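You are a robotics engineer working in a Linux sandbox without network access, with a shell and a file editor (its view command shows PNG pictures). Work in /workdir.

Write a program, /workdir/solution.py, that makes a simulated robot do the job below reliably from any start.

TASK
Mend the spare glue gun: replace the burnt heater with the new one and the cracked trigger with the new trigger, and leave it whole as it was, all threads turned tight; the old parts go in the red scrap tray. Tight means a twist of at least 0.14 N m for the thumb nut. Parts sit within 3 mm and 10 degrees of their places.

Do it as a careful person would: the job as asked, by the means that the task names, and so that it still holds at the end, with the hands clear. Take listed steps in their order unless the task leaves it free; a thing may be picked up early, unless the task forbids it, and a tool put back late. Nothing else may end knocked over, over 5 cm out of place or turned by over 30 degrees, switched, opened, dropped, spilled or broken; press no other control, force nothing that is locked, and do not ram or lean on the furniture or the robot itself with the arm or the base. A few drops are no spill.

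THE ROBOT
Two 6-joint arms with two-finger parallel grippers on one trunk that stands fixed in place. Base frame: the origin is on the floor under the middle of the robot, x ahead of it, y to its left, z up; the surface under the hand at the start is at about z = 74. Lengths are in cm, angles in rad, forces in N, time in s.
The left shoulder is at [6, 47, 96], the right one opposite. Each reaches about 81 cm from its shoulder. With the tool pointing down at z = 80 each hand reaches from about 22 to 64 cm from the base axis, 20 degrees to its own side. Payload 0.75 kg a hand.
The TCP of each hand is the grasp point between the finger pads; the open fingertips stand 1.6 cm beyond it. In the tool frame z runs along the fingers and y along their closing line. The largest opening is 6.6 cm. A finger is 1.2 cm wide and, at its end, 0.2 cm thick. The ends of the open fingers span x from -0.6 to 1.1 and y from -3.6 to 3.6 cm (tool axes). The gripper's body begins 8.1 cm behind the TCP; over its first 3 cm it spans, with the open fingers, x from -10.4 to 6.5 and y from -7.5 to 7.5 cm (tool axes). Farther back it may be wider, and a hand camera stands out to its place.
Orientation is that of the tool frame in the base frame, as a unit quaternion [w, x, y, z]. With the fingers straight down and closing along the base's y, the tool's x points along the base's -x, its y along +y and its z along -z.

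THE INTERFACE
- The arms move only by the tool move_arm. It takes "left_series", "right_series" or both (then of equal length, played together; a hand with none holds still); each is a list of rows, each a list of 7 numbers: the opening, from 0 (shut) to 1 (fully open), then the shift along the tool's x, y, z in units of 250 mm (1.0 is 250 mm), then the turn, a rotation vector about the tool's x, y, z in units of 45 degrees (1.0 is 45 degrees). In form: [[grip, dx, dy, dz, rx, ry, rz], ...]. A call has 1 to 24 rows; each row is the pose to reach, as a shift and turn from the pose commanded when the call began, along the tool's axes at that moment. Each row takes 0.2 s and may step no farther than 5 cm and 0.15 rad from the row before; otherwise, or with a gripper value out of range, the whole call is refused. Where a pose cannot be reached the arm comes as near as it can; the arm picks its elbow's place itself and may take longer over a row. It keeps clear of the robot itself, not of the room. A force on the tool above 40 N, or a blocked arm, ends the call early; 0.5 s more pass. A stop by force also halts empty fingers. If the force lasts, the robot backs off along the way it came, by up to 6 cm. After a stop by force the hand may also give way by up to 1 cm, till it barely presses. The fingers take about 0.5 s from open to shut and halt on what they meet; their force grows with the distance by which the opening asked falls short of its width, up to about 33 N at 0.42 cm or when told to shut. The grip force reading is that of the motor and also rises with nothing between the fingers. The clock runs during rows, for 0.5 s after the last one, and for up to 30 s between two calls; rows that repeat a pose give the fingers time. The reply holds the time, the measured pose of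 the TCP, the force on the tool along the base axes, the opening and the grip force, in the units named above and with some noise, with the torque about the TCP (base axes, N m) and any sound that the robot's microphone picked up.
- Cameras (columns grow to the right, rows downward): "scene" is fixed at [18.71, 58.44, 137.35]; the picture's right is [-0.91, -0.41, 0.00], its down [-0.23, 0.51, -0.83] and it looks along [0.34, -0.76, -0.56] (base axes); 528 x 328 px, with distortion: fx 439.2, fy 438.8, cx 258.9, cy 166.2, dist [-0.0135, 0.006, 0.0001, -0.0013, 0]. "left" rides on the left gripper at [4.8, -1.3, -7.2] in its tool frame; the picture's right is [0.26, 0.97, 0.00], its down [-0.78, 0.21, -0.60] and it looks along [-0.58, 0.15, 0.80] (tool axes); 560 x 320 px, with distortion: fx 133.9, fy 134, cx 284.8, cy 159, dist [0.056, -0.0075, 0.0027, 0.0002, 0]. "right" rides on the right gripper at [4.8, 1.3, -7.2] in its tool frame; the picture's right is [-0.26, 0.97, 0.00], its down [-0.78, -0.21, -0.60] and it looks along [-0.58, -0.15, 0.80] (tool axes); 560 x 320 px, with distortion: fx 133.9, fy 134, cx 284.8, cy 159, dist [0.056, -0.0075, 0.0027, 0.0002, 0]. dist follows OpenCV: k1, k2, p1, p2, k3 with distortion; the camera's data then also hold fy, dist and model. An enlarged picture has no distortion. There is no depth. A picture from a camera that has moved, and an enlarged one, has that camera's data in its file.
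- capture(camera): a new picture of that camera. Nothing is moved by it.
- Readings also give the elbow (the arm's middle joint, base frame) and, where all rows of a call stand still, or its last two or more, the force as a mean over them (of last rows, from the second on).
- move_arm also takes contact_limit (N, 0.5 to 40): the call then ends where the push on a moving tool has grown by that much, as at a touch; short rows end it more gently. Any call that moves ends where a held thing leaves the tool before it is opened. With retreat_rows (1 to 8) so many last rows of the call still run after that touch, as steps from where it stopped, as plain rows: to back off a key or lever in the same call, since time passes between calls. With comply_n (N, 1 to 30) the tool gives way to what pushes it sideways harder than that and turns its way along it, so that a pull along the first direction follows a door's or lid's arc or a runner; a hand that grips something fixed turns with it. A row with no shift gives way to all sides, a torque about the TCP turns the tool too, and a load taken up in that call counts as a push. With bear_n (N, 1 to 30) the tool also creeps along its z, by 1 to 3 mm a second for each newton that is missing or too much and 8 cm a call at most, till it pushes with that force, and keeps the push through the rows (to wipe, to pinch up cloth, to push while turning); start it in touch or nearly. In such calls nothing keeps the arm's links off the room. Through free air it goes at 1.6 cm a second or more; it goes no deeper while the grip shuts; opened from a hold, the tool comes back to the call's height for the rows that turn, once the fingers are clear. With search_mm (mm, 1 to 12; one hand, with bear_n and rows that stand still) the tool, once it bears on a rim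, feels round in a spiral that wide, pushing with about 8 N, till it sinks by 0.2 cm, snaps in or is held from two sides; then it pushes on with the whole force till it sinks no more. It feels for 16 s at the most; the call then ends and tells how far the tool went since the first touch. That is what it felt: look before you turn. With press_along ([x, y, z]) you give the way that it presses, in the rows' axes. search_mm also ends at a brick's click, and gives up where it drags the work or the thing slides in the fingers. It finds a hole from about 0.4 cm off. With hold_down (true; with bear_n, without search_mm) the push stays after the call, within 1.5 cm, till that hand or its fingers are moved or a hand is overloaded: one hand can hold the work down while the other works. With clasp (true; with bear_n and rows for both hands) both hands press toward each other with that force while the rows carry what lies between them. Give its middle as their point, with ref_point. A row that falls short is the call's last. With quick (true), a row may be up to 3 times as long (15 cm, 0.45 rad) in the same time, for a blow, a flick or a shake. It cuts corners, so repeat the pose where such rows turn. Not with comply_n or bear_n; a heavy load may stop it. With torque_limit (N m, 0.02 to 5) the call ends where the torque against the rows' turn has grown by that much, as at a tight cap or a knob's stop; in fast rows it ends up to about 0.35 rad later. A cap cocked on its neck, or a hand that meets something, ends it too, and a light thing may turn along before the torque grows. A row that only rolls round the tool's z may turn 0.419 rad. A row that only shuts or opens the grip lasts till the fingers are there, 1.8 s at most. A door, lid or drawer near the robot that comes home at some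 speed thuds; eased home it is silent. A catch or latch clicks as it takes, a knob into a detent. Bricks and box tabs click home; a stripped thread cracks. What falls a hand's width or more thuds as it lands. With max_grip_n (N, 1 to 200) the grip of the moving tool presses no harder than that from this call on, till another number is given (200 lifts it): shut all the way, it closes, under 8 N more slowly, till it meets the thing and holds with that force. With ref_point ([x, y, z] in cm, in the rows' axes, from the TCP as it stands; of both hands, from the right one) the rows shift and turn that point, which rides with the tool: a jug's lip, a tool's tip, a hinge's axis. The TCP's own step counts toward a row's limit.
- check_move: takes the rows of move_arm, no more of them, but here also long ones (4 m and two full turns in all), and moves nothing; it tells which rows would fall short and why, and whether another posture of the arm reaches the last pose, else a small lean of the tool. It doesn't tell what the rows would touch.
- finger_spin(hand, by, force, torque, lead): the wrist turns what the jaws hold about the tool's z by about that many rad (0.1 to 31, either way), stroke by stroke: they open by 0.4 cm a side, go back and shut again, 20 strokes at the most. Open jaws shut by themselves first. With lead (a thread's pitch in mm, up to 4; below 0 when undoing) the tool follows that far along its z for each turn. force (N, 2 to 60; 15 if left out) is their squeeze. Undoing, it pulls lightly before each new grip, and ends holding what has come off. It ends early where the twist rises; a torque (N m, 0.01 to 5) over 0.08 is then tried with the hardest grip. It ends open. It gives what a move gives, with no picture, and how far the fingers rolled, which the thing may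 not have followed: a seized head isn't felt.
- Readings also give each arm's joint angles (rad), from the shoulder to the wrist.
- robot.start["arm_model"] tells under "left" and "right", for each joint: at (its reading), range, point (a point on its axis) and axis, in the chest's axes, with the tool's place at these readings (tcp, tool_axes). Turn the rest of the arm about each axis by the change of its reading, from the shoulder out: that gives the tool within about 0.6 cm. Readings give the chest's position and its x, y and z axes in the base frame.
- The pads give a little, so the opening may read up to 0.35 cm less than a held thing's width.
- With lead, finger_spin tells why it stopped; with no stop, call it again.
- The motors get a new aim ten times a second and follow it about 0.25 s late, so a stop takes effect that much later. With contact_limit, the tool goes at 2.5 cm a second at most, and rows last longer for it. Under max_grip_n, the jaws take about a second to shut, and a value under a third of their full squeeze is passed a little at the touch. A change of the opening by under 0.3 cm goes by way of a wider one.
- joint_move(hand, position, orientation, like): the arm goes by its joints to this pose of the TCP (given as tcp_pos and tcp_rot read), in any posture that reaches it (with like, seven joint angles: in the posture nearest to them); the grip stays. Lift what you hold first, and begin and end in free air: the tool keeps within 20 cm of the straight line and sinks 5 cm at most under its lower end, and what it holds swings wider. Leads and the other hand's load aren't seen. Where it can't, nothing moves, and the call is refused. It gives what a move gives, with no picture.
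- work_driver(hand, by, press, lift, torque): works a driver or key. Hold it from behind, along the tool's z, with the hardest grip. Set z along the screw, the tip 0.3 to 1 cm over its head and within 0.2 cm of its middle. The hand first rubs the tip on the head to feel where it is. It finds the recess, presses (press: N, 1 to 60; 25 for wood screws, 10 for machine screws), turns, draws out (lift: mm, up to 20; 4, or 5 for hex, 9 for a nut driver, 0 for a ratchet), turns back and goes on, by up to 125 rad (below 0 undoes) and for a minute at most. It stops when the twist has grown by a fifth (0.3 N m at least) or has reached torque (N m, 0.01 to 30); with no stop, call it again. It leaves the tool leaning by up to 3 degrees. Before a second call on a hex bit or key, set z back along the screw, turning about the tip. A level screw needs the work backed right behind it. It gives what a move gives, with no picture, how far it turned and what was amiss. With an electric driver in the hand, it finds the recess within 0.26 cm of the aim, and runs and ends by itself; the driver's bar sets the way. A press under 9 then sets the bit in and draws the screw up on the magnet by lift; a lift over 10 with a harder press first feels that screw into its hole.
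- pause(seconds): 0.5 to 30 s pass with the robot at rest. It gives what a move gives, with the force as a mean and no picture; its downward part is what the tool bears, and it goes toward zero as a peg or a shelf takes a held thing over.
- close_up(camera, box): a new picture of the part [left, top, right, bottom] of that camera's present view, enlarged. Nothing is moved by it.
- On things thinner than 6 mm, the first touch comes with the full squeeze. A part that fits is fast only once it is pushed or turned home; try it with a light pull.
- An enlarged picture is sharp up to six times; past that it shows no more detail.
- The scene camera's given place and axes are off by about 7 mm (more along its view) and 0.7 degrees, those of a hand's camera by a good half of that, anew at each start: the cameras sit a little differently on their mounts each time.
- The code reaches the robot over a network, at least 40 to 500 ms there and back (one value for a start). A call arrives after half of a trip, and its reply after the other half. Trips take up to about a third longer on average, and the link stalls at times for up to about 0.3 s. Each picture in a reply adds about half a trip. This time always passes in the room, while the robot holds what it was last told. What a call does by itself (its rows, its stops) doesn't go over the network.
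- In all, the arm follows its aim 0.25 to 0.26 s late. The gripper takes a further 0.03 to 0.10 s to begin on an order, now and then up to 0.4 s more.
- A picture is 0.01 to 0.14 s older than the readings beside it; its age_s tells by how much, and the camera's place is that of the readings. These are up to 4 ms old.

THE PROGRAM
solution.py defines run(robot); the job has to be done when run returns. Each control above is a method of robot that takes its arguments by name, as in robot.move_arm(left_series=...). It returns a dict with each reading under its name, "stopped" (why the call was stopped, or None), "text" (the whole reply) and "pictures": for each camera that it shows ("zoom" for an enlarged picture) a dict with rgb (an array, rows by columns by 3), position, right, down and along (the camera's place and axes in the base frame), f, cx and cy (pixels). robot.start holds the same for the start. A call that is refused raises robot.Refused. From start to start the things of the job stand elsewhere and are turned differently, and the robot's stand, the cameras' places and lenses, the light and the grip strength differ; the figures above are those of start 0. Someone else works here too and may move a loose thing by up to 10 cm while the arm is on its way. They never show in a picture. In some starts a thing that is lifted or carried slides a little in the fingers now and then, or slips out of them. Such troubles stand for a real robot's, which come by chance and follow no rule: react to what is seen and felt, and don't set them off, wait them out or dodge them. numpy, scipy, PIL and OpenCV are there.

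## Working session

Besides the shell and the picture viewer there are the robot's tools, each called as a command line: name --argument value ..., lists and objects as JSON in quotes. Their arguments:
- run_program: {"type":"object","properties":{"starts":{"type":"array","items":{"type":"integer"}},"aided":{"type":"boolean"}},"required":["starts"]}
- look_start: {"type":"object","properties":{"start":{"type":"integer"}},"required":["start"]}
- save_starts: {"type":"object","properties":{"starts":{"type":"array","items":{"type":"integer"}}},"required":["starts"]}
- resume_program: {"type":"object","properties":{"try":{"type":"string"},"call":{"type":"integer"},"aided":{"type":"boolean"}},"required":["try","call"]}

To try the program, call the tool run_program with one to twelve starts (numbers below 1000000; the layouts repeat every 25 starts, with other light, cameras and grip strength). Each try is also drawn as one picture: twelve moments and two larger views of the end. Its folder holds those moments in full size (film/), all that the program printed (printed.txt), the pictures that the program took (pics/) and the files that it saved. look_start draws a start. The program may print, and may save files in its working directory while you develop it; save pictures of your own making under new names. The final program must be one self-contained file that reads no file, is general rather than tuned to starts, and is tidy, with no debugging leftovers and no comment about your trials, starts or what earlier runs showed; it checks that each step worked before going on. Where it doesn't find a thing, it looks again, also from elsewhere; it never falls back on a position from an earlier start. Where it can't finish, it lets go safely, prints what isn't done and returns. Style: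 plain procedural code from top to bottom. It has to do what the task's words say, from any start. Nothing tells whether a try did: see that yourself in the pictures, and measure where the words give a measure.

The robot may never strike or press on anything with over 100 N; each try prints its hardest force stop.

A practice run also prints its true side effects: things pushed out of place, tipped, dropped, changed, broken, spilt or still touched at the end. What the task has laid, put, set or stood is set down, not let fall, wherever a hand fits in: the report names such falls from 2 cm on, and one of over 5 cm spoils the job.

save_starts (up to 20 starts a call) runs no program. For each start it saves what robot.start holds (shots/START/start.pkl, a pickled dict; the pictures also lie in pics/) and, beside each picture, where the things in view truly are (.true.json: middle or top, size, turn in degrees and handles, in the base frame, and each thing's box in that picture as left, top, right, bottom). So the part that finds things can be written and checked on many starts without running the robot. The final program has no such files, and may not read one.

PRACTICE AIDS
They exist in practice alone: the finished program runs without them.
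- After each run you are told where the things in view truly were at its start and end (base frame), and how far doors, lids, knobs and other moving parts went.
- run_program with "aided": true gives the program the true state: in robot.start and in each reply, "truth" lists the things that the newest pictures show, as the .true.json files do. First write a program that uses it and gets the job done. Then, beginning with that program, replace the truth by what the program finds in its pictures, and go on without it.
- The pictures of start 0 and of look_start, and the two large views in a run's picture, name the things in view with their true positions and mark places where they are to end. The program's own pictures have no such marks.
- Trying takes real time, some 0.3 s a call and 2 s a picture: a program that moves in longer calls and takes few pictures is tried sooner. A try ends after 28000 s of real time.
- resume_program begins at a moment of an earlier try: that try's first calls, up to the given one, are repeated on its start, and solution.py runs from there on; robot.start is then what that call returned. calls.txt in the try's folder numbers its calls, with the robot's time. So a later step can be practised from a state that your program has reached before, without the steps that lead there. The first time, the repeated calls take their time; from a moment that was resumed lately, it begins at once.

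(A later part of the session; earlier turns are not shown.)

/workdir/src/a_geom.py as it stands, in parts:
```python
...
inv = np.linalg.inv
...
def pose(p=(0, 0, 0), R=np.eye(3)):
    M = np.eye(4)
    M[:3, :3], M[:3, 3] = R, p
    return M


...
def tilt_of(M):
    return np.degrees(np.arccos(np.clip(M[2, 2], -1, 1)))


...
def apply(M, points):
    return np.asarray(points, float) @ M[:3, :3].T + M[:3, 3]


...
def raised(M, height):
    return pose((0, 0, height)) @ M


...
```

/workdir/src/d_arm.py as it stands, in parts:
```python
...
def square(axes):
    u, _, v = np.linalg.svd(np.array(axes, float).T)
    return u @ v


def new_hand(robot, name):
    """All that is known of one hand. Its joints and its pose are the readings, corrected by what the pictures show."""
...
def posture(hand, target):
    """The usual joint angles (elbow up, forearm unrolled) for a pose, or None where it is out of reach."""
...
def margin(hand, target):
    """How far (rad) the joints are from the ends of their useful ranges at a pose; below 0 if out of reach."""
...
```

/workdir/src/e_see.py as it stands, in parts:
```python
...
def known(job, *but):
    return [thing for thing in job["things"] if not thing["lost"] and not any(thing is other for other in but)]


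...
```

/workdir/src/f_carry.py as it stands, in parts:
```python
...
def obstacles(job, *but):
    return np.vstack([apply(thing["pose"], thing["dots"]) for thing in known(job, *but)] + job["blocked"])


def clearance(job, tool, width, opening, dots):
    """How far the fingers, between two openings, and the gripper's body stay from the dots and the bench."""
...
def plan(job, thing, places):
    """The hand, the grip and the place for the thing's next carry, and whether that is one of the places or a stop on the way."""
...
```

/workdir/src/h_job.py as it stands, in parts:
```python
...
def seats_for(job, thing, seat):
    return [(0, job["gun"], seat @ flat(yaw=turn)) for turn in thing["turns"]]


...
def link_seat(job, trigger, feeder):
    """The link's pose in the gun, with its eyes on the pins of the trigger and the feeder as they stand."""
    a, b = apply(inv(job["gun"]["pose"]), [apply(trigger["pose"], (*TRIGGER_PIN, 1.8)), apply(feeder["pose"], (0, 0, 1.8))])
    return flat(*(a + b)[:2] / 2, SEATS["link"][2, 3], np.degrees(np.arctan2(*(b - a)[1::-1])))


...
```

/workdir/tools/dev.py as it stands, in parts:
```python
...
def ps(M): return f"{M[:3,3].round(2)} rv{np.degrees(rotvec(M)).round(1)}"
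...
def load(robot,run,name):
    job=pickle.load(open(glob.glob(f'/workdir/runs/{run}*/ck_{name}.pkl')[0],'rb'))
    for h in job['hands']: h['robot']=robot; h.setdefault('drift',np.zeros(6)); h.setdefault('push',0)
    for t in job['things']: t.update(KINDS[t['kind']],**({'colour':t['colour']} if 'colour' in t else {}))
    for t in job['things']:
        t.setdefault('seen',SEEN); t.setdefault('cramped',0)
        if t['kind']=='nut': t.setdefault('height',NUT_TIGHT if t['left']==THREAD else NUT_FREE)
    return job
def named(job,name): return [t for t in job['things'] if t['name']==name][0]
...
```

```bash
cd /workdir; cat src/e_see.py; cat src/g_nuts.py
```

```text
# ---------------------------------------------------------------- things and where they are

# Colours, as ranges of red, blue and light against the bench's beige (logarithms).
COLOURS = {"green": ((-9, -0.35), (-9, 9), (-1.3, 9)), "red": ((0.4, 9), (-0.3, 9), (-9, 9)), "orange": ((0.22, 0.9), (-9, -0.13), (-9, 9)),
           "brass": ((-0.15, 0.3), (-9, -0.2), (-9, 9)), "dark": ((-0.3, 0.35), (-0.2, 9), (-9, -0.5))}
# Tilts (degrees): up to the first a thing is taken to lie level; past the second it is laid flat before use.
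LEVEL, ASKEW = 9, 15
ANYHOW = (0.5, 0.5, 0.5, 10, 10, 10)


def new_thing(job, name, kind, on=None, seat=None, **more):
    """A thing of the job. One that is on another moves with it; one without a pose has not been found yet."""
    thing = {"turns": (0,), "rolls": (0,), "seen": SEEN, "cramped": 0, **KINDS[kind], "name": name, "kind": kind, "on": on, "lost": on is None, **more}
    thing["pose"] = None if on is None else on["pose"] @ (SEATS[kind] if seat is None else seat)
    thing["dots"] = dots_on(thing["shape"], 0.35)
    job["things"].append(thing)
    return thing


def middle_of(thing, M=None):
    return apply(thing["pose"] if M is None else M, (thing["dots"].min(0) + thing["dots"].max(0)) / 2)


def levelled(thing, M):
    return flat(*middle_of(thing, M), yaw_of(M)) @ pose(-middle_of(thing, np.eye(4)))


def shift(job, thing, M):
    for other in job["things"]:
        if other["on"] is thing:
            other["pose"] = M @ inv(thing["pose"]) @ other["pose"]
    thing["pose"] = M


def known(job, *but):
    return [thing for thing in job["things"] if not thing["lost"] and not any(thing is other for other in but)]


def outside_of(job, thing):
    """The shape that a thing shows, and the things near it that may hide it. The gun's body shows together with its cover."""
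    lids = [other for other in known(job) if other["on"] is thing and other["kind"] == "cover"]
    shape = join(thing["shape"], *[moved(lid["shape"], inv(thing["pose"]) @ lid["pose"]) for lid in lids])
    near = [other for other in known(job, thing, *lids) if thing["pose"] is not None and norm(middle_of(other) - middle_of(thing)) < 16]
    return shape, [(other["shape"], other["pose"]) for other in near]


def refit(job, pics, thing, spread, span=0.0, turn=0.0, reach=9):
    """Corrects a thing's pose by the pictures, if they show it. Returns how well they do."""
    shape, others = outside_of(job, thing)
    M, score = fit(pics, shape, thing["pose"], spread, span, turn, others, reach)
    if score > SEEN:
        shift(job, thing, M)
    return score


def hues(pic):
    if "hues" not in pic:
        r, g, b = np.moveaxis(np.log(cv2.GaussianBlur(pic["rgb"].astype(np.float32), (0, 0), 1.0) + 4), 2, 0)
        values = np.dstack([r - g, b - g, g])
        beige = (g > np.percentile(g, 40)) & (r - g > -0.1) & (r - g < 0.45) & (b - g < 0)
        pic["hues"] = values - np.median(values[beige] if beige.any() else values[0], axis=0)
    return pic["hues"]


def coloured(pic, colour):
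    """Which pixels have a colour, the fingers aside."""
    low, high = np.array(COLOURS[colour]).T
    mask = ((hues(pic) > low) & (hues(pic) < high)).all(2).astype(np.uint8)
    for corners in np.clip(pixels(pic, pic["fingers"]), -4000, 4000).astype(np.int32):
        cv2.fillConvexPoly(mask, corners, 0)
    return cv2.morphologyEx(mask, cv2.MORPH_OPEN, np.ones((3, 3), np.uint8))


def on_plane(pic, uv, height):
    rays = np.c_[(uv - (pic["cx"], pic["cy"])) / pic["f"], np.ones(len(uv))] @ pic["pose"][:3, :3].T
    return pic["pose"][:3, 3] + rays * (height - pic["pose"][2, 3]) / np.minimum(rays[:, 2:], -0.2)


def over(thing, point, spare=0.0):
    """Whether a point lies over the gun's body or its cover."""
    return cv2.pointPolygonTest(OUTLINE.astype(np.float32), apply(inv(thing["pose"]), point)[:2].tolist(), True) > -spare


def on_ground(job, pic, uv, thing):
    """Where pixels that show a thing lie, be it on the cover, on the board or on the bench beside the board."""
    for cover in known(job, thing):
        if cover["kind"] == "cover" and thing["area"] < 50:
            points = on_plane(pic, uv, cover["pose"][2, 3] + 1.6 + thing["spot"][2])
            if over(cover, points.mean(0)):
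                return points
    points = on_plane(pic, uv, job["floor"] + thing["spot"][2])
    if job["gun"]["lost"] or (np.abs(apply(inv(job["gun"]["pose"]), points.mean(0)) - BOARD_MIDDLE)[:2] < BOARD_HALF).all():
        return points
    return on_plane(pic, uv, job["floor"] - BOARD + thing["spot"][2])


def patches(job, pic, thing):
    """The middles of the patches of a thing's colour and size in a picture, likeliest first."""
    if not thing["colour"]:
        return []
    labels, found = cv2.connectedComponents(coloured(pic, thing["colour"]))[1], []
    for label in np.flatnonzero(np.bincount(labels.ravel())[1:] > 30) + 1:
        points = on_ground(job, pic, np.argwhere(labels == label)[:, ::-1], thing)
        depth = apply(inv(pic["pose"]), points)[:, 2]
        areas = depth ** 3 / pic["f"] ** 2 / (pic["pose"][2, 3] - points[:, 2])
        size = np.log(areas.sum() / thing["area"])
        if -1.0 < size < 1.0:
            found.append((abs(size), np.average(points, 0, areas)))
    return [point for _, point in sorted(found, key=lambda patch: patch[0])[:3]]


def in_view(pic, thing, M):
    """The share of a thing that lies in the picture and not behind the fingers."""
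    points = apply(inv(pic["pose"]) @ M, thing["dots"][::len(thing["dots"]) // 100 + 1])
    return (in_picture(pic, pixels(pic, points)) & ~hidden(points, pic["fingers"])).mean()


def search(job, pic, thing, points, slopes=(np.zeros(3),)):
    """The pose that suits a picture best, with the thing's spot near one of the points, turned anyhow and sloping in one of these ways."""
    shape = GUN if thing["kind"] == "body" else thing["shape"]
    blockers, tries = blockers_in(pic, []), []
    span = 2.0 if thing["area"] > 50 else 1.2
    for point in points:
        for slope in slopes:
            for yaw in range(0, 360 // len(thing["turns"]), 24):
                M = flat(*point, yaw) @ pose(R=rot(np.radians(slope))) @ pose(-np.array(thing["spot"]))
                tries.append(rough_fit(pic, shape, M, span, 12, blockers, 70))
    spread = ANYHOW if len(slopes) > 1 else (0.5, 0.5, 0.8, 2, 2, 5)
    tries = [fit([pic], shape, M, spread, reach=14) for M, _ in sorted(tries, key=lambda t: -t[1])[:2 + len(slopes)]]
    return max([(M, score * in_view(pic, thing, M) ** 0.5) for M, score in tries], key=lambda t: t[1], default=(None, 0.0))


# ---------------------------------------------------------------- looking with the hands

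CARRY = 4.8
LOOKOUTS = [(42, -4), (38, -26), (54, -24), (54, -4), (30, -8), (44, -42), (36, 14), (52, 16), (62, -38), (28, -38), (40, 32)]
SLOPES = [np.zeros(3)] + [25 * heading(a) for a in (0, 90, 180, 270)]
ON_EDGE = [np.array([0, 90, 0]), np.array([0, -90, 0]), np.array([90, 0, 0])]


def rise(hand, job, height=CARRY + 0.6):
    """Lifts the hand, with its load, straight up to a height over the board."""
    lift = job["floor"] + height - lowest(hand, hand["at"])
    if lift > 3:
        move(hand, raised(hand["at"], lift))
    elif lift > 0.25:
        glide(hand, raised(hand["at"], lift), straight=True)


def rest(hand, job):
    """Takes a hand out of the way, to its own side."""
    if not hand["resting"]:
        rise(hand, job, 9)
        travel(hand, pose((36, 42 * hand["side"], job["floor"] + 25), tool_down(0)))
        hand["resting"] = True


def take_turn(hand, job):
    """Makes room for one hand to work. At its first turn it learns where it truly is."""
    for other in job["hands"]:
        if other is not hand:
            rest(other, job)
    hand["resting"] = False
    if not hand["trued"] and not job["gun"]["lost"]:
        study_gun(hand, job)


def hand_for(job, point):
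    """The hand to look at a place with: one that is at work, if it gets near."""
    return min(job["hands"], key=lambda hand: max(distance(hand, point), 62) + 3 * hand["resting"] + 4 * (not hand["trued"]) + 0.1 * hand["side"])


def view_from_above(hand, job, point, height, radius, turn=0.0):
    """Takes the open hand over a place and returns a picture of it."""
    way, far = bearing(hand, point), distance(hand, point)
    tool = pose((*(np.asarray(point)[:2] + heading(way)[:2] * min(1.8, 63 - far)), job["floor"] + height),
                tool_down(way + turn, np.clip(2 * (far - 53), 0, 22), way))
    for _ in range(15):
        if margin(hand, tool) < 0:
            tool = pose(-heading(way)) @ tool
    rise(hand, job)
    if hand["holds"] is None:
        ask_opening(hand, FULL_OPENING)
    travel(hand, tool)
    return close_view(hand, level(ring(radius, *point[:2], n=8), job["floor"] + 1))


def study_gun(hand, job):
    """Looks at the gun from several sides and corrects the hand's readings by what it sees."""
    gun, views = job["gun"], []
    G, shape = gun["pose"], outside_of(job, gun)[0]
    way = bearing(hand, G[:3, 3])
    middle = G[:3, 3] + heading(way) * min(0, 55 - distance(hand, G[:3, 3]))
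    rise(hand, job)
    ask_opening(hand, FULL_OPENING)
    for out, up, yaw, lean in ((0, 14, 0, 0), (0, 14, 120, 0), (4, 10, 50, 20), (4, 10, -50, 20), (0, 14, -120, 0), (0, 9, 0, 0)):
        target = pose(middle + out * heading(way) + (0, 0, up), tool_down(way + yaw, lean, way))
        if margin(hand, target) < 0:
            continue
        travel(hand, target)
        if not views and not find_mount(hand):
            continue
        pic = close_view(hand, apply(G, level(OUTLINE, 2)))
        seen = fit([pic], shape, G, (1, 1, 1, 3, 3, 3), 2.0 if views else 3.5, 6, reach=14)[0]
        seen, score = fit([pic], shape, seen, (1, 1, 1, 3, 3, 3), 0.4, 1)
        if score > 0.55:
            G = seen
            views.append((hand["joints"], inv(pic["pose"]) @ seen))
    if len(views) < 3:
        raise Setback("the %s camera doesn't show the gun well" % hand["name"])
    G, spread = true_up(hand, views, G, job["floor"])
    print("   trued", ps(G), round(spread, 3), len(views))  # DEV
    if any(other["trued"] for other in job["hands"]):
        hand["base"] = gun["pose"] @ inv(G)
        locate(hand, hand["read"])
    else:
        shift(job, gun, G)
        job["floor"] = G[2, 3]
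    hand["trued"] = True


def taken(job, thing, point):
    """Whether a small thing that is known lies at a point."""
    return any(other["kind"] in ("nut", "heater") and norm((apply(other["pose"], other["dots"]) - point)[:, :2], axis=1).min() < 0.4
               for other in known(job, thing) if other["on"] is None)


def spot_in(job, pic, thing, point, radius):
    """The pose of a thing near a point that suits a picture best, and how well."""
    points = [p for p in patches(job, pic, thing) if norm((p - point)[:2]) < radius and not taken(job, thing, p)]
    if not thing["colour"]:
        points = [point + (x, y, 0) for x in (-2.4, 0, 2.4) for y in (-2.4, 0, 2.4)]
    elif thing["kind"] == "cover":
        points.append(point)
    best = search(job, pic, thing, points)
    if best[1] < 0.62 and "grip" in thing:
        best = max(best, search(job, pic, thing, points, SLOPES + ON_EDGE * (thing["area"] < 50)), key=lambda t: t[1])
    return best


def inspect(job, thing, point):
    """Looks for a thing near a point, closely and from two sides. Returns whether it is there."""
    hand, big, enough = hand_for(job, point), thing["area"] > 50, (SEEN + thing["seen"]) / 2
    height, radius = (15, 11) if big else (8.5, 6.5)
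    take_turn(hand, job)
    first = view_from_above(hand, job, point, height, radius, -30)
    M, score = spot_in(job, first, thing, point, radius)
    if score < enough - 0.1:
        return False
    shape = GUN if thing["kind"] == "body" else thing["shape"]
    second = view_from_above(hand, job, middle_of(thing, M), height, radius, 30)
    if hand["trued"]:
        guesses = [M, spot_in(job, second, thing, apply(M, thing["spot"]), radius / 2)[0]]
        M, score = max([fit([second, first], shape, guess, ANYHOW, reach=14) for guess in guesses if guess is not None], key=lambda t: t[1])
    else:
        M, score = fit([second], shape, M, ANYHOW, 2.0, 5, reach=14)
    print("   inspect", thing["name"], ps(M), round(tilt_of(M)), round(score, 2))  # DEV
    if score < enough:
        return False
    M = min([M @ about(middle_of(thing, np.eye(4)), rot([np.radians(roll), 0, 0])) for roll in thing["rolls"]], key=tilt_of)
    if tilt_of(M) < (3.5 if thing["kind"] == "cover" else LEVEL) or "grip" not in thing:
        M = levelled(thing, M)
    if thing["pose"] is None:
        thing["pose"] = M
    shift(job, thing, M)
    gun = job["gun"]
    thing["lost"], thing["on"] = False, gun if thing is not gun and over(gun, middle_of(thing)) else None
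    return True


def find(job, thing):
    """Finds a thing: first where it was last, then from above that place and from the other lookouts."""
    places = [np.array([x, y, job["floor"]]) for x, y in LOOKOUTS]
    if thing["pose"] is not None:
        last = np.r_[apply(thing["pose"], thing["spot"])[:2], job["floor"] + thing["spot"][2]]
        if inspect(job, thing, last):
            return
        places = [last] + sorted(places, key=lambda place: norm(place - last))
        job["overviews"].clear()
    for place in places:
        key = tuple(place[:2])
        if key not in job["overviews"]:
            hand = hand_for(job, place)
            take_turn(hand, job)
            job["overviews"][key] = view_from_above(hand, job, place, 18, 14)
        pic = job["overviews"][key]
        for point in patches(job, pic, thing):
            if not taken(job, thing, point) and search(job, pic, thing, [point])[1] > 0.3 and inspect(job, thing, point):
                return
    raise Trouble("the %s isn't to be seen" % thing["name"])
# ---------------------------------------------------------------- thumb nuts

# The thread's pitch (cm); its length, the part of it that is turned in small steps, and the turn lost in a stroke (degrees).
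PITCH, THREAD, LAST_TURN, SLACK = 0.08, 2160, 280, 10
# The grips (N) to start a nut on its thread and to turn it.
LIGHT, FIRM = 10, 26
# The twists to be read on a nut that has come home and on a tight one (N m): well over the 0.14 asked for, as the joints' friction adds to them.
SNUG, TIGHT = 0.11, 0.24
# A far nut is turned with the tool leaning out to it. Leans, and how far the hand then turns to either side (degrees).
STROKES = ((0, 150), (10, 75), (15, 70), (20, 65), (25, 60), (30, 55), (30, 45), (32, 35))


def nut_grip(hand, nut, turn, lean):
    """The tool's pose on a nut, turned so far from the arm's own heading.

    An upright tool has its axis close to the nut's. A nut that stands off the cover is gripped lower down."""
    foot = nut["pose"][:3, 3] - (0, 0, np.clip(nut["height"] - NUT_TIGHT - 0.05, 0, 0.15))
    yaw = bearing(hand, foot) + turn
    slant = np.sin(np.radians(lean))
    return pose(foot + (0, 0, 0.38 + 0.2 * slant), tool_down(yaw, lean, yaw)) @ pose((-PAD - 0.4 * slant if lean else -0.12, 0, -TIP))


def turn_of(hand, nut, lean):
    """How far the tool is turned from the arm's own heading."""
    return wrap(yaw_of(hand["at"] @ inv(nut_grip(hand, nut, 0, lean))))


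def stroke_for(job, nut):
    """The hand that turns a nut best, its lean, and its turn to either side."""
    for lean, sweep in STROKES:
        for hand in sorted(job["hands"], key=lambda hand: hand["resting"]):
            if all(margin(hand, nut_grip(hand, nut, turn, lean)) > 0 for turn in (-sweep, 0, sweep)):
                return hand, lean, sweep
    raise Trouble("no hand can turn the %s" % nut["name"])


def thread_left(nut):
    """How far a nut is from its tight place, going by its height (degrees)."""
    return (nut["height"] - nut["tight"]) / PITCH * 360


def on_stud(job, nut):
    if nut["lost"]:
        find(job, nut)
    return nut["on"] is job["gun"] and norm(apply(inv(job["gun"]["pose"]), middle_of(nut))[:2] - nut["stud"]) < 0.4


def see_nut(hand, job, nut):
    """Corrects the gun's pose and the height of a nut on its stud. Returns whether the nut was seen."""
    gun, seat, only_height = job["gun"], flat(*nut["stud"], nut["height"]), (0.02, 0.02, 0.3, 0.1, 0.1, 0.1)
    pic = close_view(hand, around(nut["pose"][:3, 3], 4.5))
    if not see_gun(job, pic):
        raise Setback("the gun doesn't show under the %s" % nut["name"])
    guess = gun["pose"] @ seat
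    M, score = fit([pic], NUT, guess, only_height, reach=14)
    if score < 0.5:
        both = fit([pic], join(NUT, moved(outside_of(job, gun)[0], inv(seat))), guess, (0.3, 0.3, 0.1, 1.5, 1.5, 1), 0.8, 1, reach=14)[0]
        other, other_score = fit([pic], NUT, both, only_height, reach=14)
        if other_score > max(score + 0.12, nut["seen"]):
            shift(job, gun, flat(*both[:3, 3], yaw_of(both)) @ inv(seat))
            guess, M, score = both, other, other_score
    if score > nut["seen"]:
        nut["height"] += (inv(guess) @ M)[2, 3]
        nut["pose"] = gun["pose"] @ flat(*nut["stud"], nut["height"])
    print("   nut", nut["pose"][:3, 3].round(2), round(nut["height"], 3), round(score, 2))  # DEV
    return score > nut["seen"]


def come_to_nut(hand, job, nut, lean):
    """Puts the open fingers round a nut on its stud."""
    take_turn(hand, job)
    rise(hand, job, 6)
    ask_opening(hand, nut["width"] + SPARE)
    travel(hand, at_height(hand, nut_grip(hand, nut, 0, lean), job["floor"] + 6.5))
    glide(hand, raised(nut_grip(hand, nut, 0, lean), 2.0))
    if not see_nut(hand, job, nut):
        nut["lost"] = True
        raise Setback("the %s isn't on its stud" % nut["name"])
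    settle(hand, raised(nut_grip(hand, nut, 0, lean), 1.4), 0.2, 0.35, 3)
    glide(hand, nut_grip(hand, nut, 0, lean), straight=True)


def turn_to(hand, nut, turn, lean, lift=0.0, **options):
    """Turns the tool about a nut's axis to a heading, and raises it or lets it bear down by a little."""
    angle = turn - turn_of(hand, nut, lean)
    count = int(abs(angle) / (7.9 if lean else 23.2)) + 1
    shares = np.arange(1, count + 1) / count
    if lean:
        arc = [raised(about(nut["pose"][:3, 3], rot([0, 0, np.radians(angle * s)])) @ hand["at"], lift * min(1, 4 * s)) for s in shares]
        return follow(hand, arc, bearing_down=lift <= 0, **options)
    hand["way"] = (np.arange(6) == 1) * (1 - np.sign(lift)) / 2
    aim = aim_for(hand, inverse(hand, raised(hand["at"], min(lift, 0)), hand["joints"]), hand["way"])
    return play(hand, [aim] * (lift <= 0) + [aim @ flat(yaw=-angle * s) for s in shares], **options)


def stroke(hand, job, nut, first, last, lean, force, lift=0.0):
    """Takes a new grip on a nut at one heading and turns it to another. Returns how far the fingers turned."""
    ask_opening(hand, nut["width"] + SPARE)
    turn_to(hand, nut, first, lean, 0.1)
    seen = see_nut(hand, job, nut)
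    grip = nut_grip(hand, nut, first, lean)
    if not settle(hand, grip, 0.2, 0.2, 0) and not settle(hand, grip, 0.13, 0.2, 3) and not settle(hand, grip, 0.35, 0.35, 2):
        raise Setback("the fingers don't get round the %s" % nut["name"])
    ask_opening(hand, 0)
    before = miss_of(hand, grip)  # DEV
    turn_to(hand, nut, last, lean, lift, max_grip_n=force)
    print("   stroke", np.round(before, 2), np.round(miss_of(hand, nut_grip(hand, nut, last, lean)), 2), hand["opening"], hand["push"], job_clock(job))  # DEV
    if hand["opening"] < 1.4:
        nut["lost"] = not seen
        raise Setback("the fingers missed the %s" % nut["name"])
    return turn_of(hand, nut, lean) - first


def comes_off(hand, job, nut, grip):
    """Lifts a nut, gripped at this pose of the tool, little by little. Where the gun comes along, puts both back and returns False."""
    gun, seat, spread = job["gun"], flat(*nut["stud"], NUT_FREE), (0.3, 0.3, 0.5, 3, 3, 1.5)
    start, view = raised(grip, max(miss_of(hand, grip)[1], 0)), around(nut["pose"][:3, 3], 5)
    shape = moved(outside_of(job, gun)[0], inv(seat))
    before = fit([close_view(hand, view)], shape, gun["pose"] @ seat, spread, 0.4, 1, [(NUT, nut["pose"])], 14)[0]
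    nut["pose"] = hand["at"] @ inv(start) @ flat(*before[:3, 3], yaw_of(before))
    take_hold(hand, nut)
    for height in np.arange(0.45, 2, 0.25):
        glide(hand, raised(start, height), free=False, straight=True)
        lift = miss_of(hand, start)[1]
        if lift > 0.35:
            pic = close_view(hand, view)
            fits = [fit([pic], shape, guess, spread, 0.4, 1, [(NUT, nut["pose"])], 14) for guess in (before, nut["pose"])]
            risen = max(fits, key=lambda t: t[1])[0][2, 3] - before[2, 3]
            print("   risen", round(risen, 2), "of", np.round(miss_of(hand, start), 2), [round(f[1], 2) for f in fits])  # DEV
            if risen > 0.5 * lift:
                break
            if lift > 0.7:
                return True
    glide(hand, grip, free=False, straight=True)
    hand["holds"], nut["on"], nut["pose"] = None, gun, gun["pose"] @ seat
    return False


def undo(job, nut):
    """Turns a nut off its stud and ends holding it. One that still clings is turned in a little and out again."""
    hand, lean, sweep = stroke_for(job, nut)
    come_to_nut(hand, job, nut, lean)
    for _ in range(THREAD // sweep + 4):
        turned = stroke(hand, job, nut, -sweep, sweep, lean, FIRM)
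        nut.setdefault("tight", nut["height"])
        nut["left"] = max(nut["left"], THREAD - thread_left(nut) - 600) - turned + SLACK
        print("   left", round(nut["left"]), round(THREAD - thread_left(nut)))  # DEV
        grip = nut_grip(hand, nut, sweep, lean)
        if nut["left"] < (50 if not lean and miss_of(hand, grip)[1] > 0.35 else -150):
            if comes_off(hand, job, nut, grip):
                return
            nut["left"] = 100 - sum(stroke(hand, job, nut, sweep, -sweep, lean, LIGHT) for _ in range(110 // sweep + 1))
    raise Trouble("the %s doesn't come off" % nut["name"])


def tighten(hand, job, nut, lean, sweep, force):
    """Turns a nut on in small steps, with a grip that slips before the thread would strip. Returns the twists that it read, least first."""
    turn, twists = sweep - 6, [0.0, 0.0]
    stroke(hand, job, nut, sweep, turn, lean, force)
    height = np.clip(miss_of(hand, nut_grip(hand, nut, turn, lean))[1], -0.1, 0.15)
    while turn > -sweep and sorted(twists)[-2] < TIGHT:
        turn = max(turn - (6 if twists[-1] > SNUG else 13), -sweep)
        grip = raised(nut_grip(hand, nut, turn, lean), height)
        twists.append(glide(hand, grip, free=False)[hand["name"] + "_moment"][2])
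        print("   step", turn, twists[-1], hand["opening"], np.round(miss_of(hand, grip), 2), hand["push"])  # DEV
        if hand["opening"] < 1.6 or miss_of(hand, grip)[0] > 0.45:
            return sorted(twists[:-1])
    return sorted(twists)


def run_down(hand, job, nut, lean, sweep):
    """Turns a nut down its thread, all but the last turn. A stroke counts from its beginning, so that none can overrun."""
    for _ in range(THREAD // sweep):
        if nut["left"] < LAST_TURN + 60:
            return
        half, caught = min(sweep, (nut["left"] - LAST_TURN) / 2), nut["height"] < nut["tight"] + 0.4
        nut["left"] -= 2 * half
        stroke(hand, job, nut, half, -half, lean, FIRM if caught else LIGHT, 0.0 if caught else -0.2)
        nut["left"] = max(nut["left"] + SLACK / 2, thread_left(nut) - 2 * half - 400)
        print("   left", round(nut["left"]), round(thread_left(nut) - 2 * half))  # DEV
    raise Trouble("the %s doesn't take its thread" % nut["name"])


def do_up(job, nut):
    """Sets a nut on its stud, runs it down the thread and tightens it."""
    if not on_stud(job, nut):
        bring(job, nut, lambda: seats_for(job, nut, flat(*nut["stud"], NUT_FREE)))
        nut["left"], nut["height"] = THREAD, NUT_FREE
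    hand, lean, sweep = stroke_for(job, nut)
    come_to_nut(hand, job, nut, lean)
    run_down(hand, job, nut, lean, sweep)
    force = FIRM
    for _ in range(14):
        twist = tighten(hand, job, nut, max(lean, 4), min(sweep, 60), force)[-2]
        print("   twist", twist, job_clock(job))  # DEV
        if twist >= TIGHT:
            open_up(hand, job, nut["width"])
            if see_nut(hand, job, nut) and nut["height"] < nut["tight"] + 0.2:
                return rise(hand, job, 6)
            raise Setback("the %s is tight but not home" % nut["name"])
        force = min(force + 2 * (twist > SNUG), 32)
    raise Trouble("the %s doesn't get tight" % nut["name"])
```

```bash
cd /workdir; sed -n 455,540p runs/042_start240/calls.txt | cut -c1-260; ls runs/042_start240/pics | tail -30
```

```text
455 794.1 s move_arm
456 794.5 s close_up
457 802.4 s move_arm
458 803.5 s move_arm
459 803.9 s close_up
460 805.2 s joint_move
461 806.4 s joint_move
462 807.6 s joint_move
463 808.7 s joint_move
464 809.8 s joint_move
465 811.1 s move_arm
466 812.2 s joint_move
467 813.4 s joint_move
468 813.8 s close_up
469 815.8 s move_arm
470 818.9 s move_arm
471 823.3 s move_arm
472 823.6 s close_up
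473 824.3 s close_up
474 827.6 s move_arm
475 828.0 s close_up
476 831.2 s move_arm
477 831.6 s close_up
478 835.9 s move_arm
479 836.3 s close_up
480 839.9 s move_arm
481 840.3 s close_up
482 843.7 s move_arm
483 844.1 s close_up
484 848.6 s move_arm
485 849.8 s joint_move
486 850.2 s close_up
487 852.2 s move_arm
488 853.3 s joint_move
489 854.4 s joint_move
490 855.5 s joint_move
491 856.6 s joint_move
492 857.7 s joint_move
493 858.8 s joint_move
494 859.9 s joint_move
495 861.6 s move_arm
496 863.3 s move_arm
497 864.7 s move_arm
498 865.9 s joint_move
499 866.2 s close_up
500 868.2 s move_arm
501 869.3 s joint_move
502 870.5 s joint_move
503 871.6 s joint_move
504 872.7 s joint_move
505 873.8 s joint_move
506 874.9 s joint_move
507 876.0 s joint_move
508 877.1 s joint_move
509 878.2 s joint_move
510 879.9 s move_arm
511 880.9 s joint_move
512 882.6 s move_arm
513 884.0 s move_arm
514 885.2 s joint_move
515 885.6 s close_up
516 887.0 s joint_move
517 888.1 s joint_move
518 889.2 s joint_move
519 890.3 s joint_move
520 891.4 s joint_move
521 892.5 s joint_move
522 893.6 s joint_move
523 894.7 s joint_move
524 895.8 s joint_move
525 896.9 s joint_move
526 898.6 s move_arm
527 900.3 s move_arm
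528 901.7 s move_arm
529 902.9 s joint_move
530 903.3 s close_up
531 904.7 s joint_move
532 905.8 s joint_move
533 906.9 s joint_move
534 908.0 s joint_move
535 909.1 s joint_move
536 910.2 s joint_move
537 911.9 s move_arm
538 912.9 s joint_move
539 914.0 s joint_move
540 915.7 s move_arm
526_zoom.json
526_zoom.png
528_zoom.json
528_zoom.png
530_zoom.json
530_zoom.png
532_zoom.json
532_zoom.png
534_zoom.json
534_zoom.png
537_zoom.json
537_zoom.png
552_zoom.json
552_zoom.png
571_zoom.json
571_zoom.png
587_zoom.json
587_zoom.png
602_zoom.json
602_zoom.png
616_zoom.json
616_zoom.png
630_zoom.json
630_zoom.png
645_zoom.json
645_zoom.png
659_zoom.json
659_zoom.png
675_zoom.json
675_zoom.png
```

```bash
cd /workdir; grep -n -B22 -A12 "shifted" runs/040_start233/printed.txt | cut -c1-250; ls runs/040_start233; cat tools/vp.py
```

```text
199-   gripped new trigger 1.34 [ 0.07 -0.02 -0.  ] [-0.07 -0.05 -0.09] [0.31 1.01 0.89 0.07 1.28 1.9 ]
200-   lower [-0.12 -0.05 -0.05] ([0.09, -0.01, 1.4], 1.9) ([-0.04, 0.0, 0.89], 2.3) ([-0.08, -0.03, 0.65], 5.9) ([-0.04, -0.01, 0.61], 9.2)
201-   inspect new trigger [ 52.96 -28.53  75.32] rv[  2.3   1.6 -60.2] 3 0.75
202-  plan new trigger right [ 50.95 -29.46  77.44] rv[-31.1 169.3   2.2] [46.66 -1.48 75.73] rv[  0.   -0.  -90.5] True 718.1
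203-   see new trigger [27.66  8.92  0.  ] rv[-0.1  0.3 30. ] 0.76 level [-0.01 -0.02  0.03] 0.78 loose [-0.01 -0.02  0.04] rv[-0.3  0.4 -0.1] 0.78
204-   gripped new trigger 1.41 [-0.  0. -0.] [ 0.02  0.   -0.  ] [0.37 0.64 1.63 0.01 0.74 0.  ]
205-   load [-0.03  0.   -0.01] rv[-0.1  0.3 -0.1] 0.73 loose [-0.01  0.03  0.05] rv[-0.7  0.   0.1] 0.75
206-   gun [44.27 -1.1  75.24] rv[  0.1   0.1 -90.8] 0.76
207-   load [-0.  0.  0.] rv[0.1 0.1 0. ] 0.79 loose [-0.   -0.01  0.01] rv[-0.3 -0.4  0. ] 0.8
208-   gun [44.38 -1.16 75.29] rv[  0.1   0.1 -91. ] 0.78
209-   lower [-0.06 -0.11 -0.27] ([-0.04, -0.08, 1.22], 1.2) ([-0.08, -0.15, 0.72], 1.4) ([-0.06, -0.12, 0.7], 0.7) ([-0.03, -0.15, -0.04], 1.0) ([0.05, -0.05, -0.07], -0.3) ([0.1, -0.0, -0.06], 8.1)
210-   gun [44.32 -1.19 75.08] rv[  0.    0.2 -91.2] 0.78
211-   see new trigger [0.43 2.31 0.35] rv[-0.   0.  -0.7] 0.71 level [-0.04 -0.11  0.13] 0.71 loose [-0.01 -0.    0.06] rv[ 2.  -0.   0.2] 0.74
212-## checkpoint 04 at call 403, t=757.8
213-   next: put back link 
214-   gun [44.31 -1.21 75.04] rv[  0.    0.1 -91.2] 0.79
215-   see feeder [4.22 5.   0.33] rv[ 0.  -0.   0.1] 0.78 level [-0.02 -0.05  0.05] 0.78 loose [ 0.02 -0.02  0.04] rv[ 0.2 -1.5 -0.6] 0.81
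216-  plan link right [ 31.71 -10.2   77.17] rv[-122.7  123.8    8.8] [48.04 -4.48 76.85] rv[  0.1  -0.1 138.5] True 757.8
217-   see link [  9.78 -12.33   0.36] rv[-0.3 -0.4  1. ] 0.72 level [ 0.02 -0.01  0.03] 0.74 loose [ 0.06 -0.02  0.1 ] rv[-0.1 -1.5 -0.3] 0.77
218-   gripped link 1.03 [ 0.04 -0.01 -0.03] [ 0.08  0.04 -0.06] [ 0.92  0.57  1.78  0.13  0.69 -0.75]
219-   load [ 0.08 -0.04 -0.  ] rv[0.  0.  0.1] 0.75 loose [0.05 0.03 0.05] rv[ 0.  -0.7 -0.2] 0.77
220-   gun [44.4  -1.09 75.25] rv[  0.1   0.  -91. ] 0.82
221:Again: the link has shifted in the fingers
222-  plan link right [48.07 -4.72 81.54] rv[ 61.2 161.4  -4.8] [31.53 -8.07 75.22] rv[  0.1   0.  -91. ] False 777.0
223-   load [-0.03  0.01 -0.02] rv[-0.   0.2 -0.3] 0.68 loose [-0.04 -0.02  0.06] rv[ 0.  -0.5  0.2] 0.69
224-   lower [ 0.05 -0.02  0.05] ([0.01, 0.01, 0.17], 1.0) ([0.14, 0.16, 0.18], 7.8)
225-   see link [  6.87 -12.65   0.01] rv[-0.1  0.1  0.3] 0.66 level [ 0.1  -0.01  0.15] 0.68 loose [ 0.15 -0.02  0.22] rv[-0.8 -1.4 -0.3] 0.72
226-  plan link left [31.64 -6.86 76.88] rv[ 115.2 -116.6   21.1] [48.13 -4.34 77.07] rv[  0.1  -0.  -41.3] True 795.0
227-   see link [  6.51 -12.66   0.08] rv[-0.1  0.2  0.1] 0.67 level [0.02 0.   0.18] 0.73 loose [0.03 0.01 0.19] rv[ 0.4 -0.6 -0.1] 0.73
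228-   gripped link 1.01 [0.05 0.08 0.03] [-0.15  0.01  0.03] [1.11 0.86 1.25 0.24 0.72 2.53]
229-   load [ 0.05 -0.    0.01] rv[-0.1  0.  -0.1] 0.67 loose [ 0.09 -0.02 -0.08] rv[-0.8  0.4 -0. ] 0.74
230-   gun [44.61 -1.26 75.32] rv[ -0.   -0.1 -91.9] 0.79
231-   load [0.01 0.   0.01] rv[-0.1  0.  -0.1] 0.68 loose [ 0.04 -0.02 -0.07] rv[-0.7 -0.5  0.1] 0.73
232-   gun [44.63 -1.3  75.42] rv[ -0.   -0.1 -91.7] 0.76
233-   lower [ 0.08 -0.05  0.12] ([-0.04, 0.05, 0.27], 1.8) ([-0.08, 0.1, -0.2], 2.5) ([-0.01, -0.01, -0.23], 3.8) ([0.06, -0.12, -0.24], 9.3)
calls.txt
ck_00.pkl
ck_01.pkl
ck_02.pkl
ck_03.pkl
ck_04.pkl
ck_05.pkl
ck_06.pkl
ck_07.pkl
ck_08.pkl
ck_09.pkl
ck_10.pkl
ck_11.pkl
ck_12.pkl
ck_13.pkl
ck_14.pkl
film.png
log.pkl
printed.txt
solution.py
times.txt
"""view logged pictures: vp.py run i j k ..."""
import sys
exec(open('/workdir/tools/dev.py').read())
def pics_of(run): return pickle.load(open(glob.glob(f'/workdir/runs/{run}/pics.pkl')[0],'rb'))
def sheet(ims,cols=2,name='view/a.png'):
    h=max(i.shape[0] for i in ims); w=max(i.shape[1] for i in ims)
    out=np.zeros((h*((len(ims)+cols-1)//cols),w*cols,3),'u1')
    for k,i in enumerate(ims): out[k//cols*h:k//cols*h+i.shape[0],k%cols*w:k%cols*w+i.shape[1]]=i
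    cv2.imwrite('/workdir/'+name,out)
def plain(p,label=''):
    im=(255*(p['rgb'][:,:,::-1]/255.)**.7).astype('u1').copy(); cv2.putText(im,label,(4,16),0,.5,(255,255,255),1); return im
if __name__=='__main__':
    P=pics_of(sys.argv[1])
    if len(sys.argv)==2:
        for k,p in enumerate(P): print(k,p['hand'],p['tool'][:3,3].round(1),p['opening'],round(p['f']))
    else: sheet([plain(P[int(k)],k) for k in sys.argv[2:]],2 if len(sys.argv)<7 else 3)
```

```bash
cd /workdir; python3 - <<'E'
import json,glob,pickle,numpy as np
for n in (526,528,530,532,534,537,552,571,587):
    j=json.load(open(f'runs/042_start240/pics/{n}_zoom.json')); print(n,{k:j[k] for k in j if k in('position','along','right')})
print(sorted(glob.glob('shots/*'))[:40])
s=pickle.load(open('shots/15/start.pkl','rb'))
print(s['arm_model']['left']['range'], s['arm_model']['right']['range'])
E
```

```text
526 {'position': [39.88, -0.94, 97.23], 'right': [-0.9935, 0.1135, -0.0107], 'along': [0.0752, 0.581, -0.8104]}
528 {'position': [36.57, 1.42, 92.47], 'right': [-0.198, 0.9224, -0.3317], 'along': [0.7527, -0.0736, -0.6542]}
530 {'position': [41.24, 7.36, 91.69], 'right': [0.9743, 0.092, 0.2055], 'along': [0.1957, -0.7973, -0.571]}
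532 {'position': [44.95, 5.93, 97.55], 'right': [0.3956, -0.9182, 0.0213], 'along': [-0.5372, -0.2501, -0.8055]}
534 {'position': [36.39, 6.8, 92.38], 'right': [0.5935, 0.8048, -0.01], 'along': [0.4888, -0.3702, -0.7899]}
537 {'position': [31.9, -7.38, 87.11], 'right': [-0.2554, -0.962, 0.0968], 'along': [-0.2861, -0.0204, -0.958]}
552 {'position': [31.78, -7.18, 87.22], 'right': [-0.256, -0.962, 0.0953], 'along': [-0.2886, -0.018, -0.9573]}
571 {'position': [31.92, -7.05, 87.24], 'right': [-0.2563, -0.9614, 0.1007], 'along': [-0.2875, -0.0236, -0.9575]}
587 {'position': [31.86, -6.92, 87.15], 'right': [-0.251, -0.9622, 0.1057], 'along': [-0.2946, -0.028, -0.9552]}
['shots/0', 'shots/1', 'shots/10', 'shots/11', 'shots/12', 'shots/13', 'shots/14', 'shots/15', 'shots/16', 'shots/17', 'shots/18', 'shots/19', 'shots/2', 'shots/20', 'shots/21', 'shots/22', 'shots/23', 'shots/24', 'shots/3', 'shots/4', 'shots/5', 'shots/6', 'shots/7', 'shots/8', 'shots/9']
[[-3.05433, 3.05433], [-1.81514, 1.22173], [0.0, 0.0], [0.03491, 3.10669], [-3.05433, 3.05433], [-1.8326, 2.19911], [-3.05433, 3.05433]] [[-3.05433, 3.05433], [-1.81514, 1.22173], [0.0, 0.0], [0.03491, 3.10669], [-3.05433, 3.05433], [-1.8326, 2.19911], [-3.05433, 3.05433]]
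```

```bash
cd /workdir; cat > /tmp/t1.py <<'E'
__name__='t'; exec(open('/workdir/tools/vp.py').read())
class R:
    start=None; Refused=Exception
job=load(R(),'040_start233','04')
link,trig,feed=named(job,'link'),named(job,'new trigger'),named(job,'feeder')
R_=job['hands'][1]
places=seats_for(job,link,link_seat(job,trig,feed))
hand,grip,place,arr=plan(job,link,places)
dots=obstacles(job,link)
tool=place[1]['pose']@place[2]@grip
print(hand['name'],ps(tool),margin(hand,tool),margin(hand,raised(tool,4.5)),clearance(job,tool,1.1,1.7,dots),clearance(job,tool,1.1,2.4,dots),posture(hand,tool).round(2))
for d in [(0,0,.1),(0,0,.2),(0,0,-.1),(.1,0,0),(-.1,0,0),(0,.1,0),(0,-.1,0),(0,.15,0),(0,-.15,0)]:
    t=tool@pose(d); print(d,round(clearance(job,t,1.1,1.7,dots),2))
for th in known(job,link):
    print(th['name'],round(clearance(job,tool,1.1,1.7,apply(th['pose'],th['dots'])),2))
L=pickle.load(open('runs/040_start233/log.pkl','rb'))
for l in L:
    if 403<l['n']<425: print(l['n'],l['hand'],l['who'],ps(l['at']),l['force'],l['holds'])
E
python3 /tmp/t1.py
```

```text
right [47.6  -4.08 78.61] rv[165.2 -63.2  11.4] 0.002111843177348402 0.0021912445392178737 0.35315428453218933 0.35315428453218933 [ 0.85  1.17  0.53 -0.14  1.45 -1.55]
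(0, 0, 0.1) 0.25
(0, 0, 0.2) 0.15
(0, 0, -0.1) 0.45
(0.1, 0, 0) 0.35
(-0.1, 0, 0) 0.35
(0, 0.1, 0) 0.35
(0, -0.1, 0) 0.35
(0, 0.15, 0) 0.35
(0, -0.15, 0) 0.35
glue gun 1.34
cover 7.05
feeder 0.35
burnt heater 9.4
cracked trigger 9.4
upper nut 5.58
lower nut 9.4
scrap tray 9.4
new heater 2.13
new trigger 0.67
405 right aim_joints [44.41 -1.48 82.25] rv[ 13.9 171.9  -2.7] [-0.6, -0.3, -1.9] None
406 right play [ 31.78 -10.04  82.68] rv[-122.1  123.3    8.9] [2.8, 3.2, -1.5] None
407 right aim_joints [ 31.75 -10.17  79.16] rv[-122.8  123.4    8.7] [0.4, 0.9, 0.5] None
409 right aim_joints [ 31.81 -10.5   78.34] rv[-123.1  123.7    8.5] [0.8, 1.5, 2.0] None
410 right aim_joints [ 31.84 -10.57  77.42] rv[-123.2  123.7    8.6] [0.2, 0.9, 1.2] None
411 right aim_joints [ 31.83 -10.63  77.19] rv[-123.2  123.6    8.6] [0.6, 0.5, 1.6] None
412 right play [ 31.87 -10.57  77.16] rv[-123.   123.5    8.6] [1.4, 2.5, 0.6] None
413 right play [ 31.88 -10.57  82.  ] rv[-123.2  123.3    8.6] [-0.1, -0.3, -2.4] link
414 right play [48.07 -4.72 81.54] rv[ 61.2 161.4  -4.8] [-4.3, -5.6, 0.5] link
416 right play [31.53 -7.67 82.28] rv[-121.3  123.6    8.3] [3.8, 3.3, -1.5] link
418 right aim_joints [31.53 -7.66 82.27] rv[-121.3  123.5    8.5] [-0.7, -0.9, 0.7] link
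419 right aim_joints [31.57 -7.81 79.33] rv[-121.8  123.8    8.1] [1.4, 0.3, 1.1] link
420 right aim_joints [31.61 -7.89 77.65] rv[-121.7  123.7    8.3] [1.0, 1.4, 1.3] link
421 right aim_joints [31.57 -7.86 77.17] rv[-122.2  123.8    8.3] [-2.1, -3.9, 1.0] link
422 right aim_joints [31.69 -7.7  77.18] rv[-121.9  123.4    8.1] [-1.1, -0.8, 7.8] link
423 right play [31.74 -7.76 77.15] rv[-122.   123.4    7.8] [-0.5, -0.5, -1.4] None
424 right aim_joints [31.67 -7.83 77.2 ] rv[-122.3  123.6    7.8] [-0.3, -1.2, -1.5] None
```

```bash
cd /workdir; cat > /tmp/t2.py <<'E'
__name__='t'; exec(open('/workdir/tools/vp.py').read())
class R:
    start=pickle.load(open('shots/15/start.pkl','rb')); Refused=Exception
h=new_hand(R(),'left')
for n in (537,552,571,587,602,616,630,645,659,675):
    j=json.load(open(f'runs/042_start240/pics/{n}_zoom.json'))
    C=pose(j['position'],square([j[a] for a in('right','down','along')]))
    T=C@inv(h['mount'])
    print(n,ps(T),round(180-tilt_of(T),1),posture(h,T).round(3),round(margin(h,T),3))
E
python3 /tmp/t2.py; grep -c "joint_move" runs/040_start233/calls.txt; python3 - <<'E'
import pickle,glob,numpy as np
for d in sorted(glob.glob('/workdir/runs/0[34]*/log.pkl')):
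    L=pickle.load(open(d,'rb'))
    T=open(d.replace('log.pkl','times.txt')).read().split('\n')
    ns=[int(t.split()[0]) for t in T if t]
    miss=[b for a,b in zip(ns,ns[1:]) if b-a>1]
    by={l['n']:l for l in L}
    if miss: print(d,[(n,by[n]['hand'],by[n]['q'].round(2).tolist(),by[n]['at'][:3,3].round(1).tolist()) for n in miss if n in by][:6],len(miss))
E
```

```text
537 [29.69 -7.63 78.65] rv[166.3 -42.6  31.7] 21.6 [ 1.245  0.884  1.142 -0.335  0.858 -2.212] 0.279
552 [29.55 -7.41 78.76] rv[166.4 -42.7  31.4] 21.4 [ 1.245  0.874  1.157 -0.333  0.856 -2.212] 0.278
571 [29.7  -7.33 78.78] rv[166.1 -42.6  31.6] 21.6 [ 1.242  0.87   1.167 -0.334  0.845 -2.212] 0.272
587 [29.58 -7.24 78.71] rv[166.1 -42.   31. ] 21.3 [ 1.241  0.866  1.175 -0.326  0.84  -2.21 ] 0.27
602 [29.66 -7.31 78.77] rv[165.9 -42.1  31.2] 21.5 [ 1.24   0.866  1.173 -0.327  0.837 -2.212] 0.269
616 [29.58 -7.31 78.73] rv[165.9 -42.   30.8] 21.3 [ 1.24   0.867  1.173 -0.32   0.838 -2.215] 0.269
630 [29.62 -7.3  78.76] rv[165.7 -41.8  30.8] 21.4 [ 1.239  0.863  1.178 -0.32   0.831 -2.213] 0.265
645 [29.6  -7.39 78.84] rv[165.5 -41.7  31.1] 21.6 [ 1.24   0.863  1.178 -0.322  0.828 -2.209] 0.264
659 [29.6  -7.36 78.79] rv[165.3 -41.7  31. ] 21.7 [ 1.239  0.861  1.183 -0.321  0.823 -2.211] 0.261
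675 [29.69 -7.34 78.84] rv[165.3 -42.   30.8] 21.5 [ 1.237  0.861  1.181 -0.316  0.824 -2.22 ] 0.262
352
/workdir/runs/031_start109/log.pkl [(243, 'right', [1.3, 1.07, 0.78, -0.21, 1.02, -2.58], [26.5, 14.0, 78.1]), (258, 'right', [1.3, 1.08, 0.78, -0.22, 1.02, -2.59], [26.6, 14.0, 78.1])] 2
```

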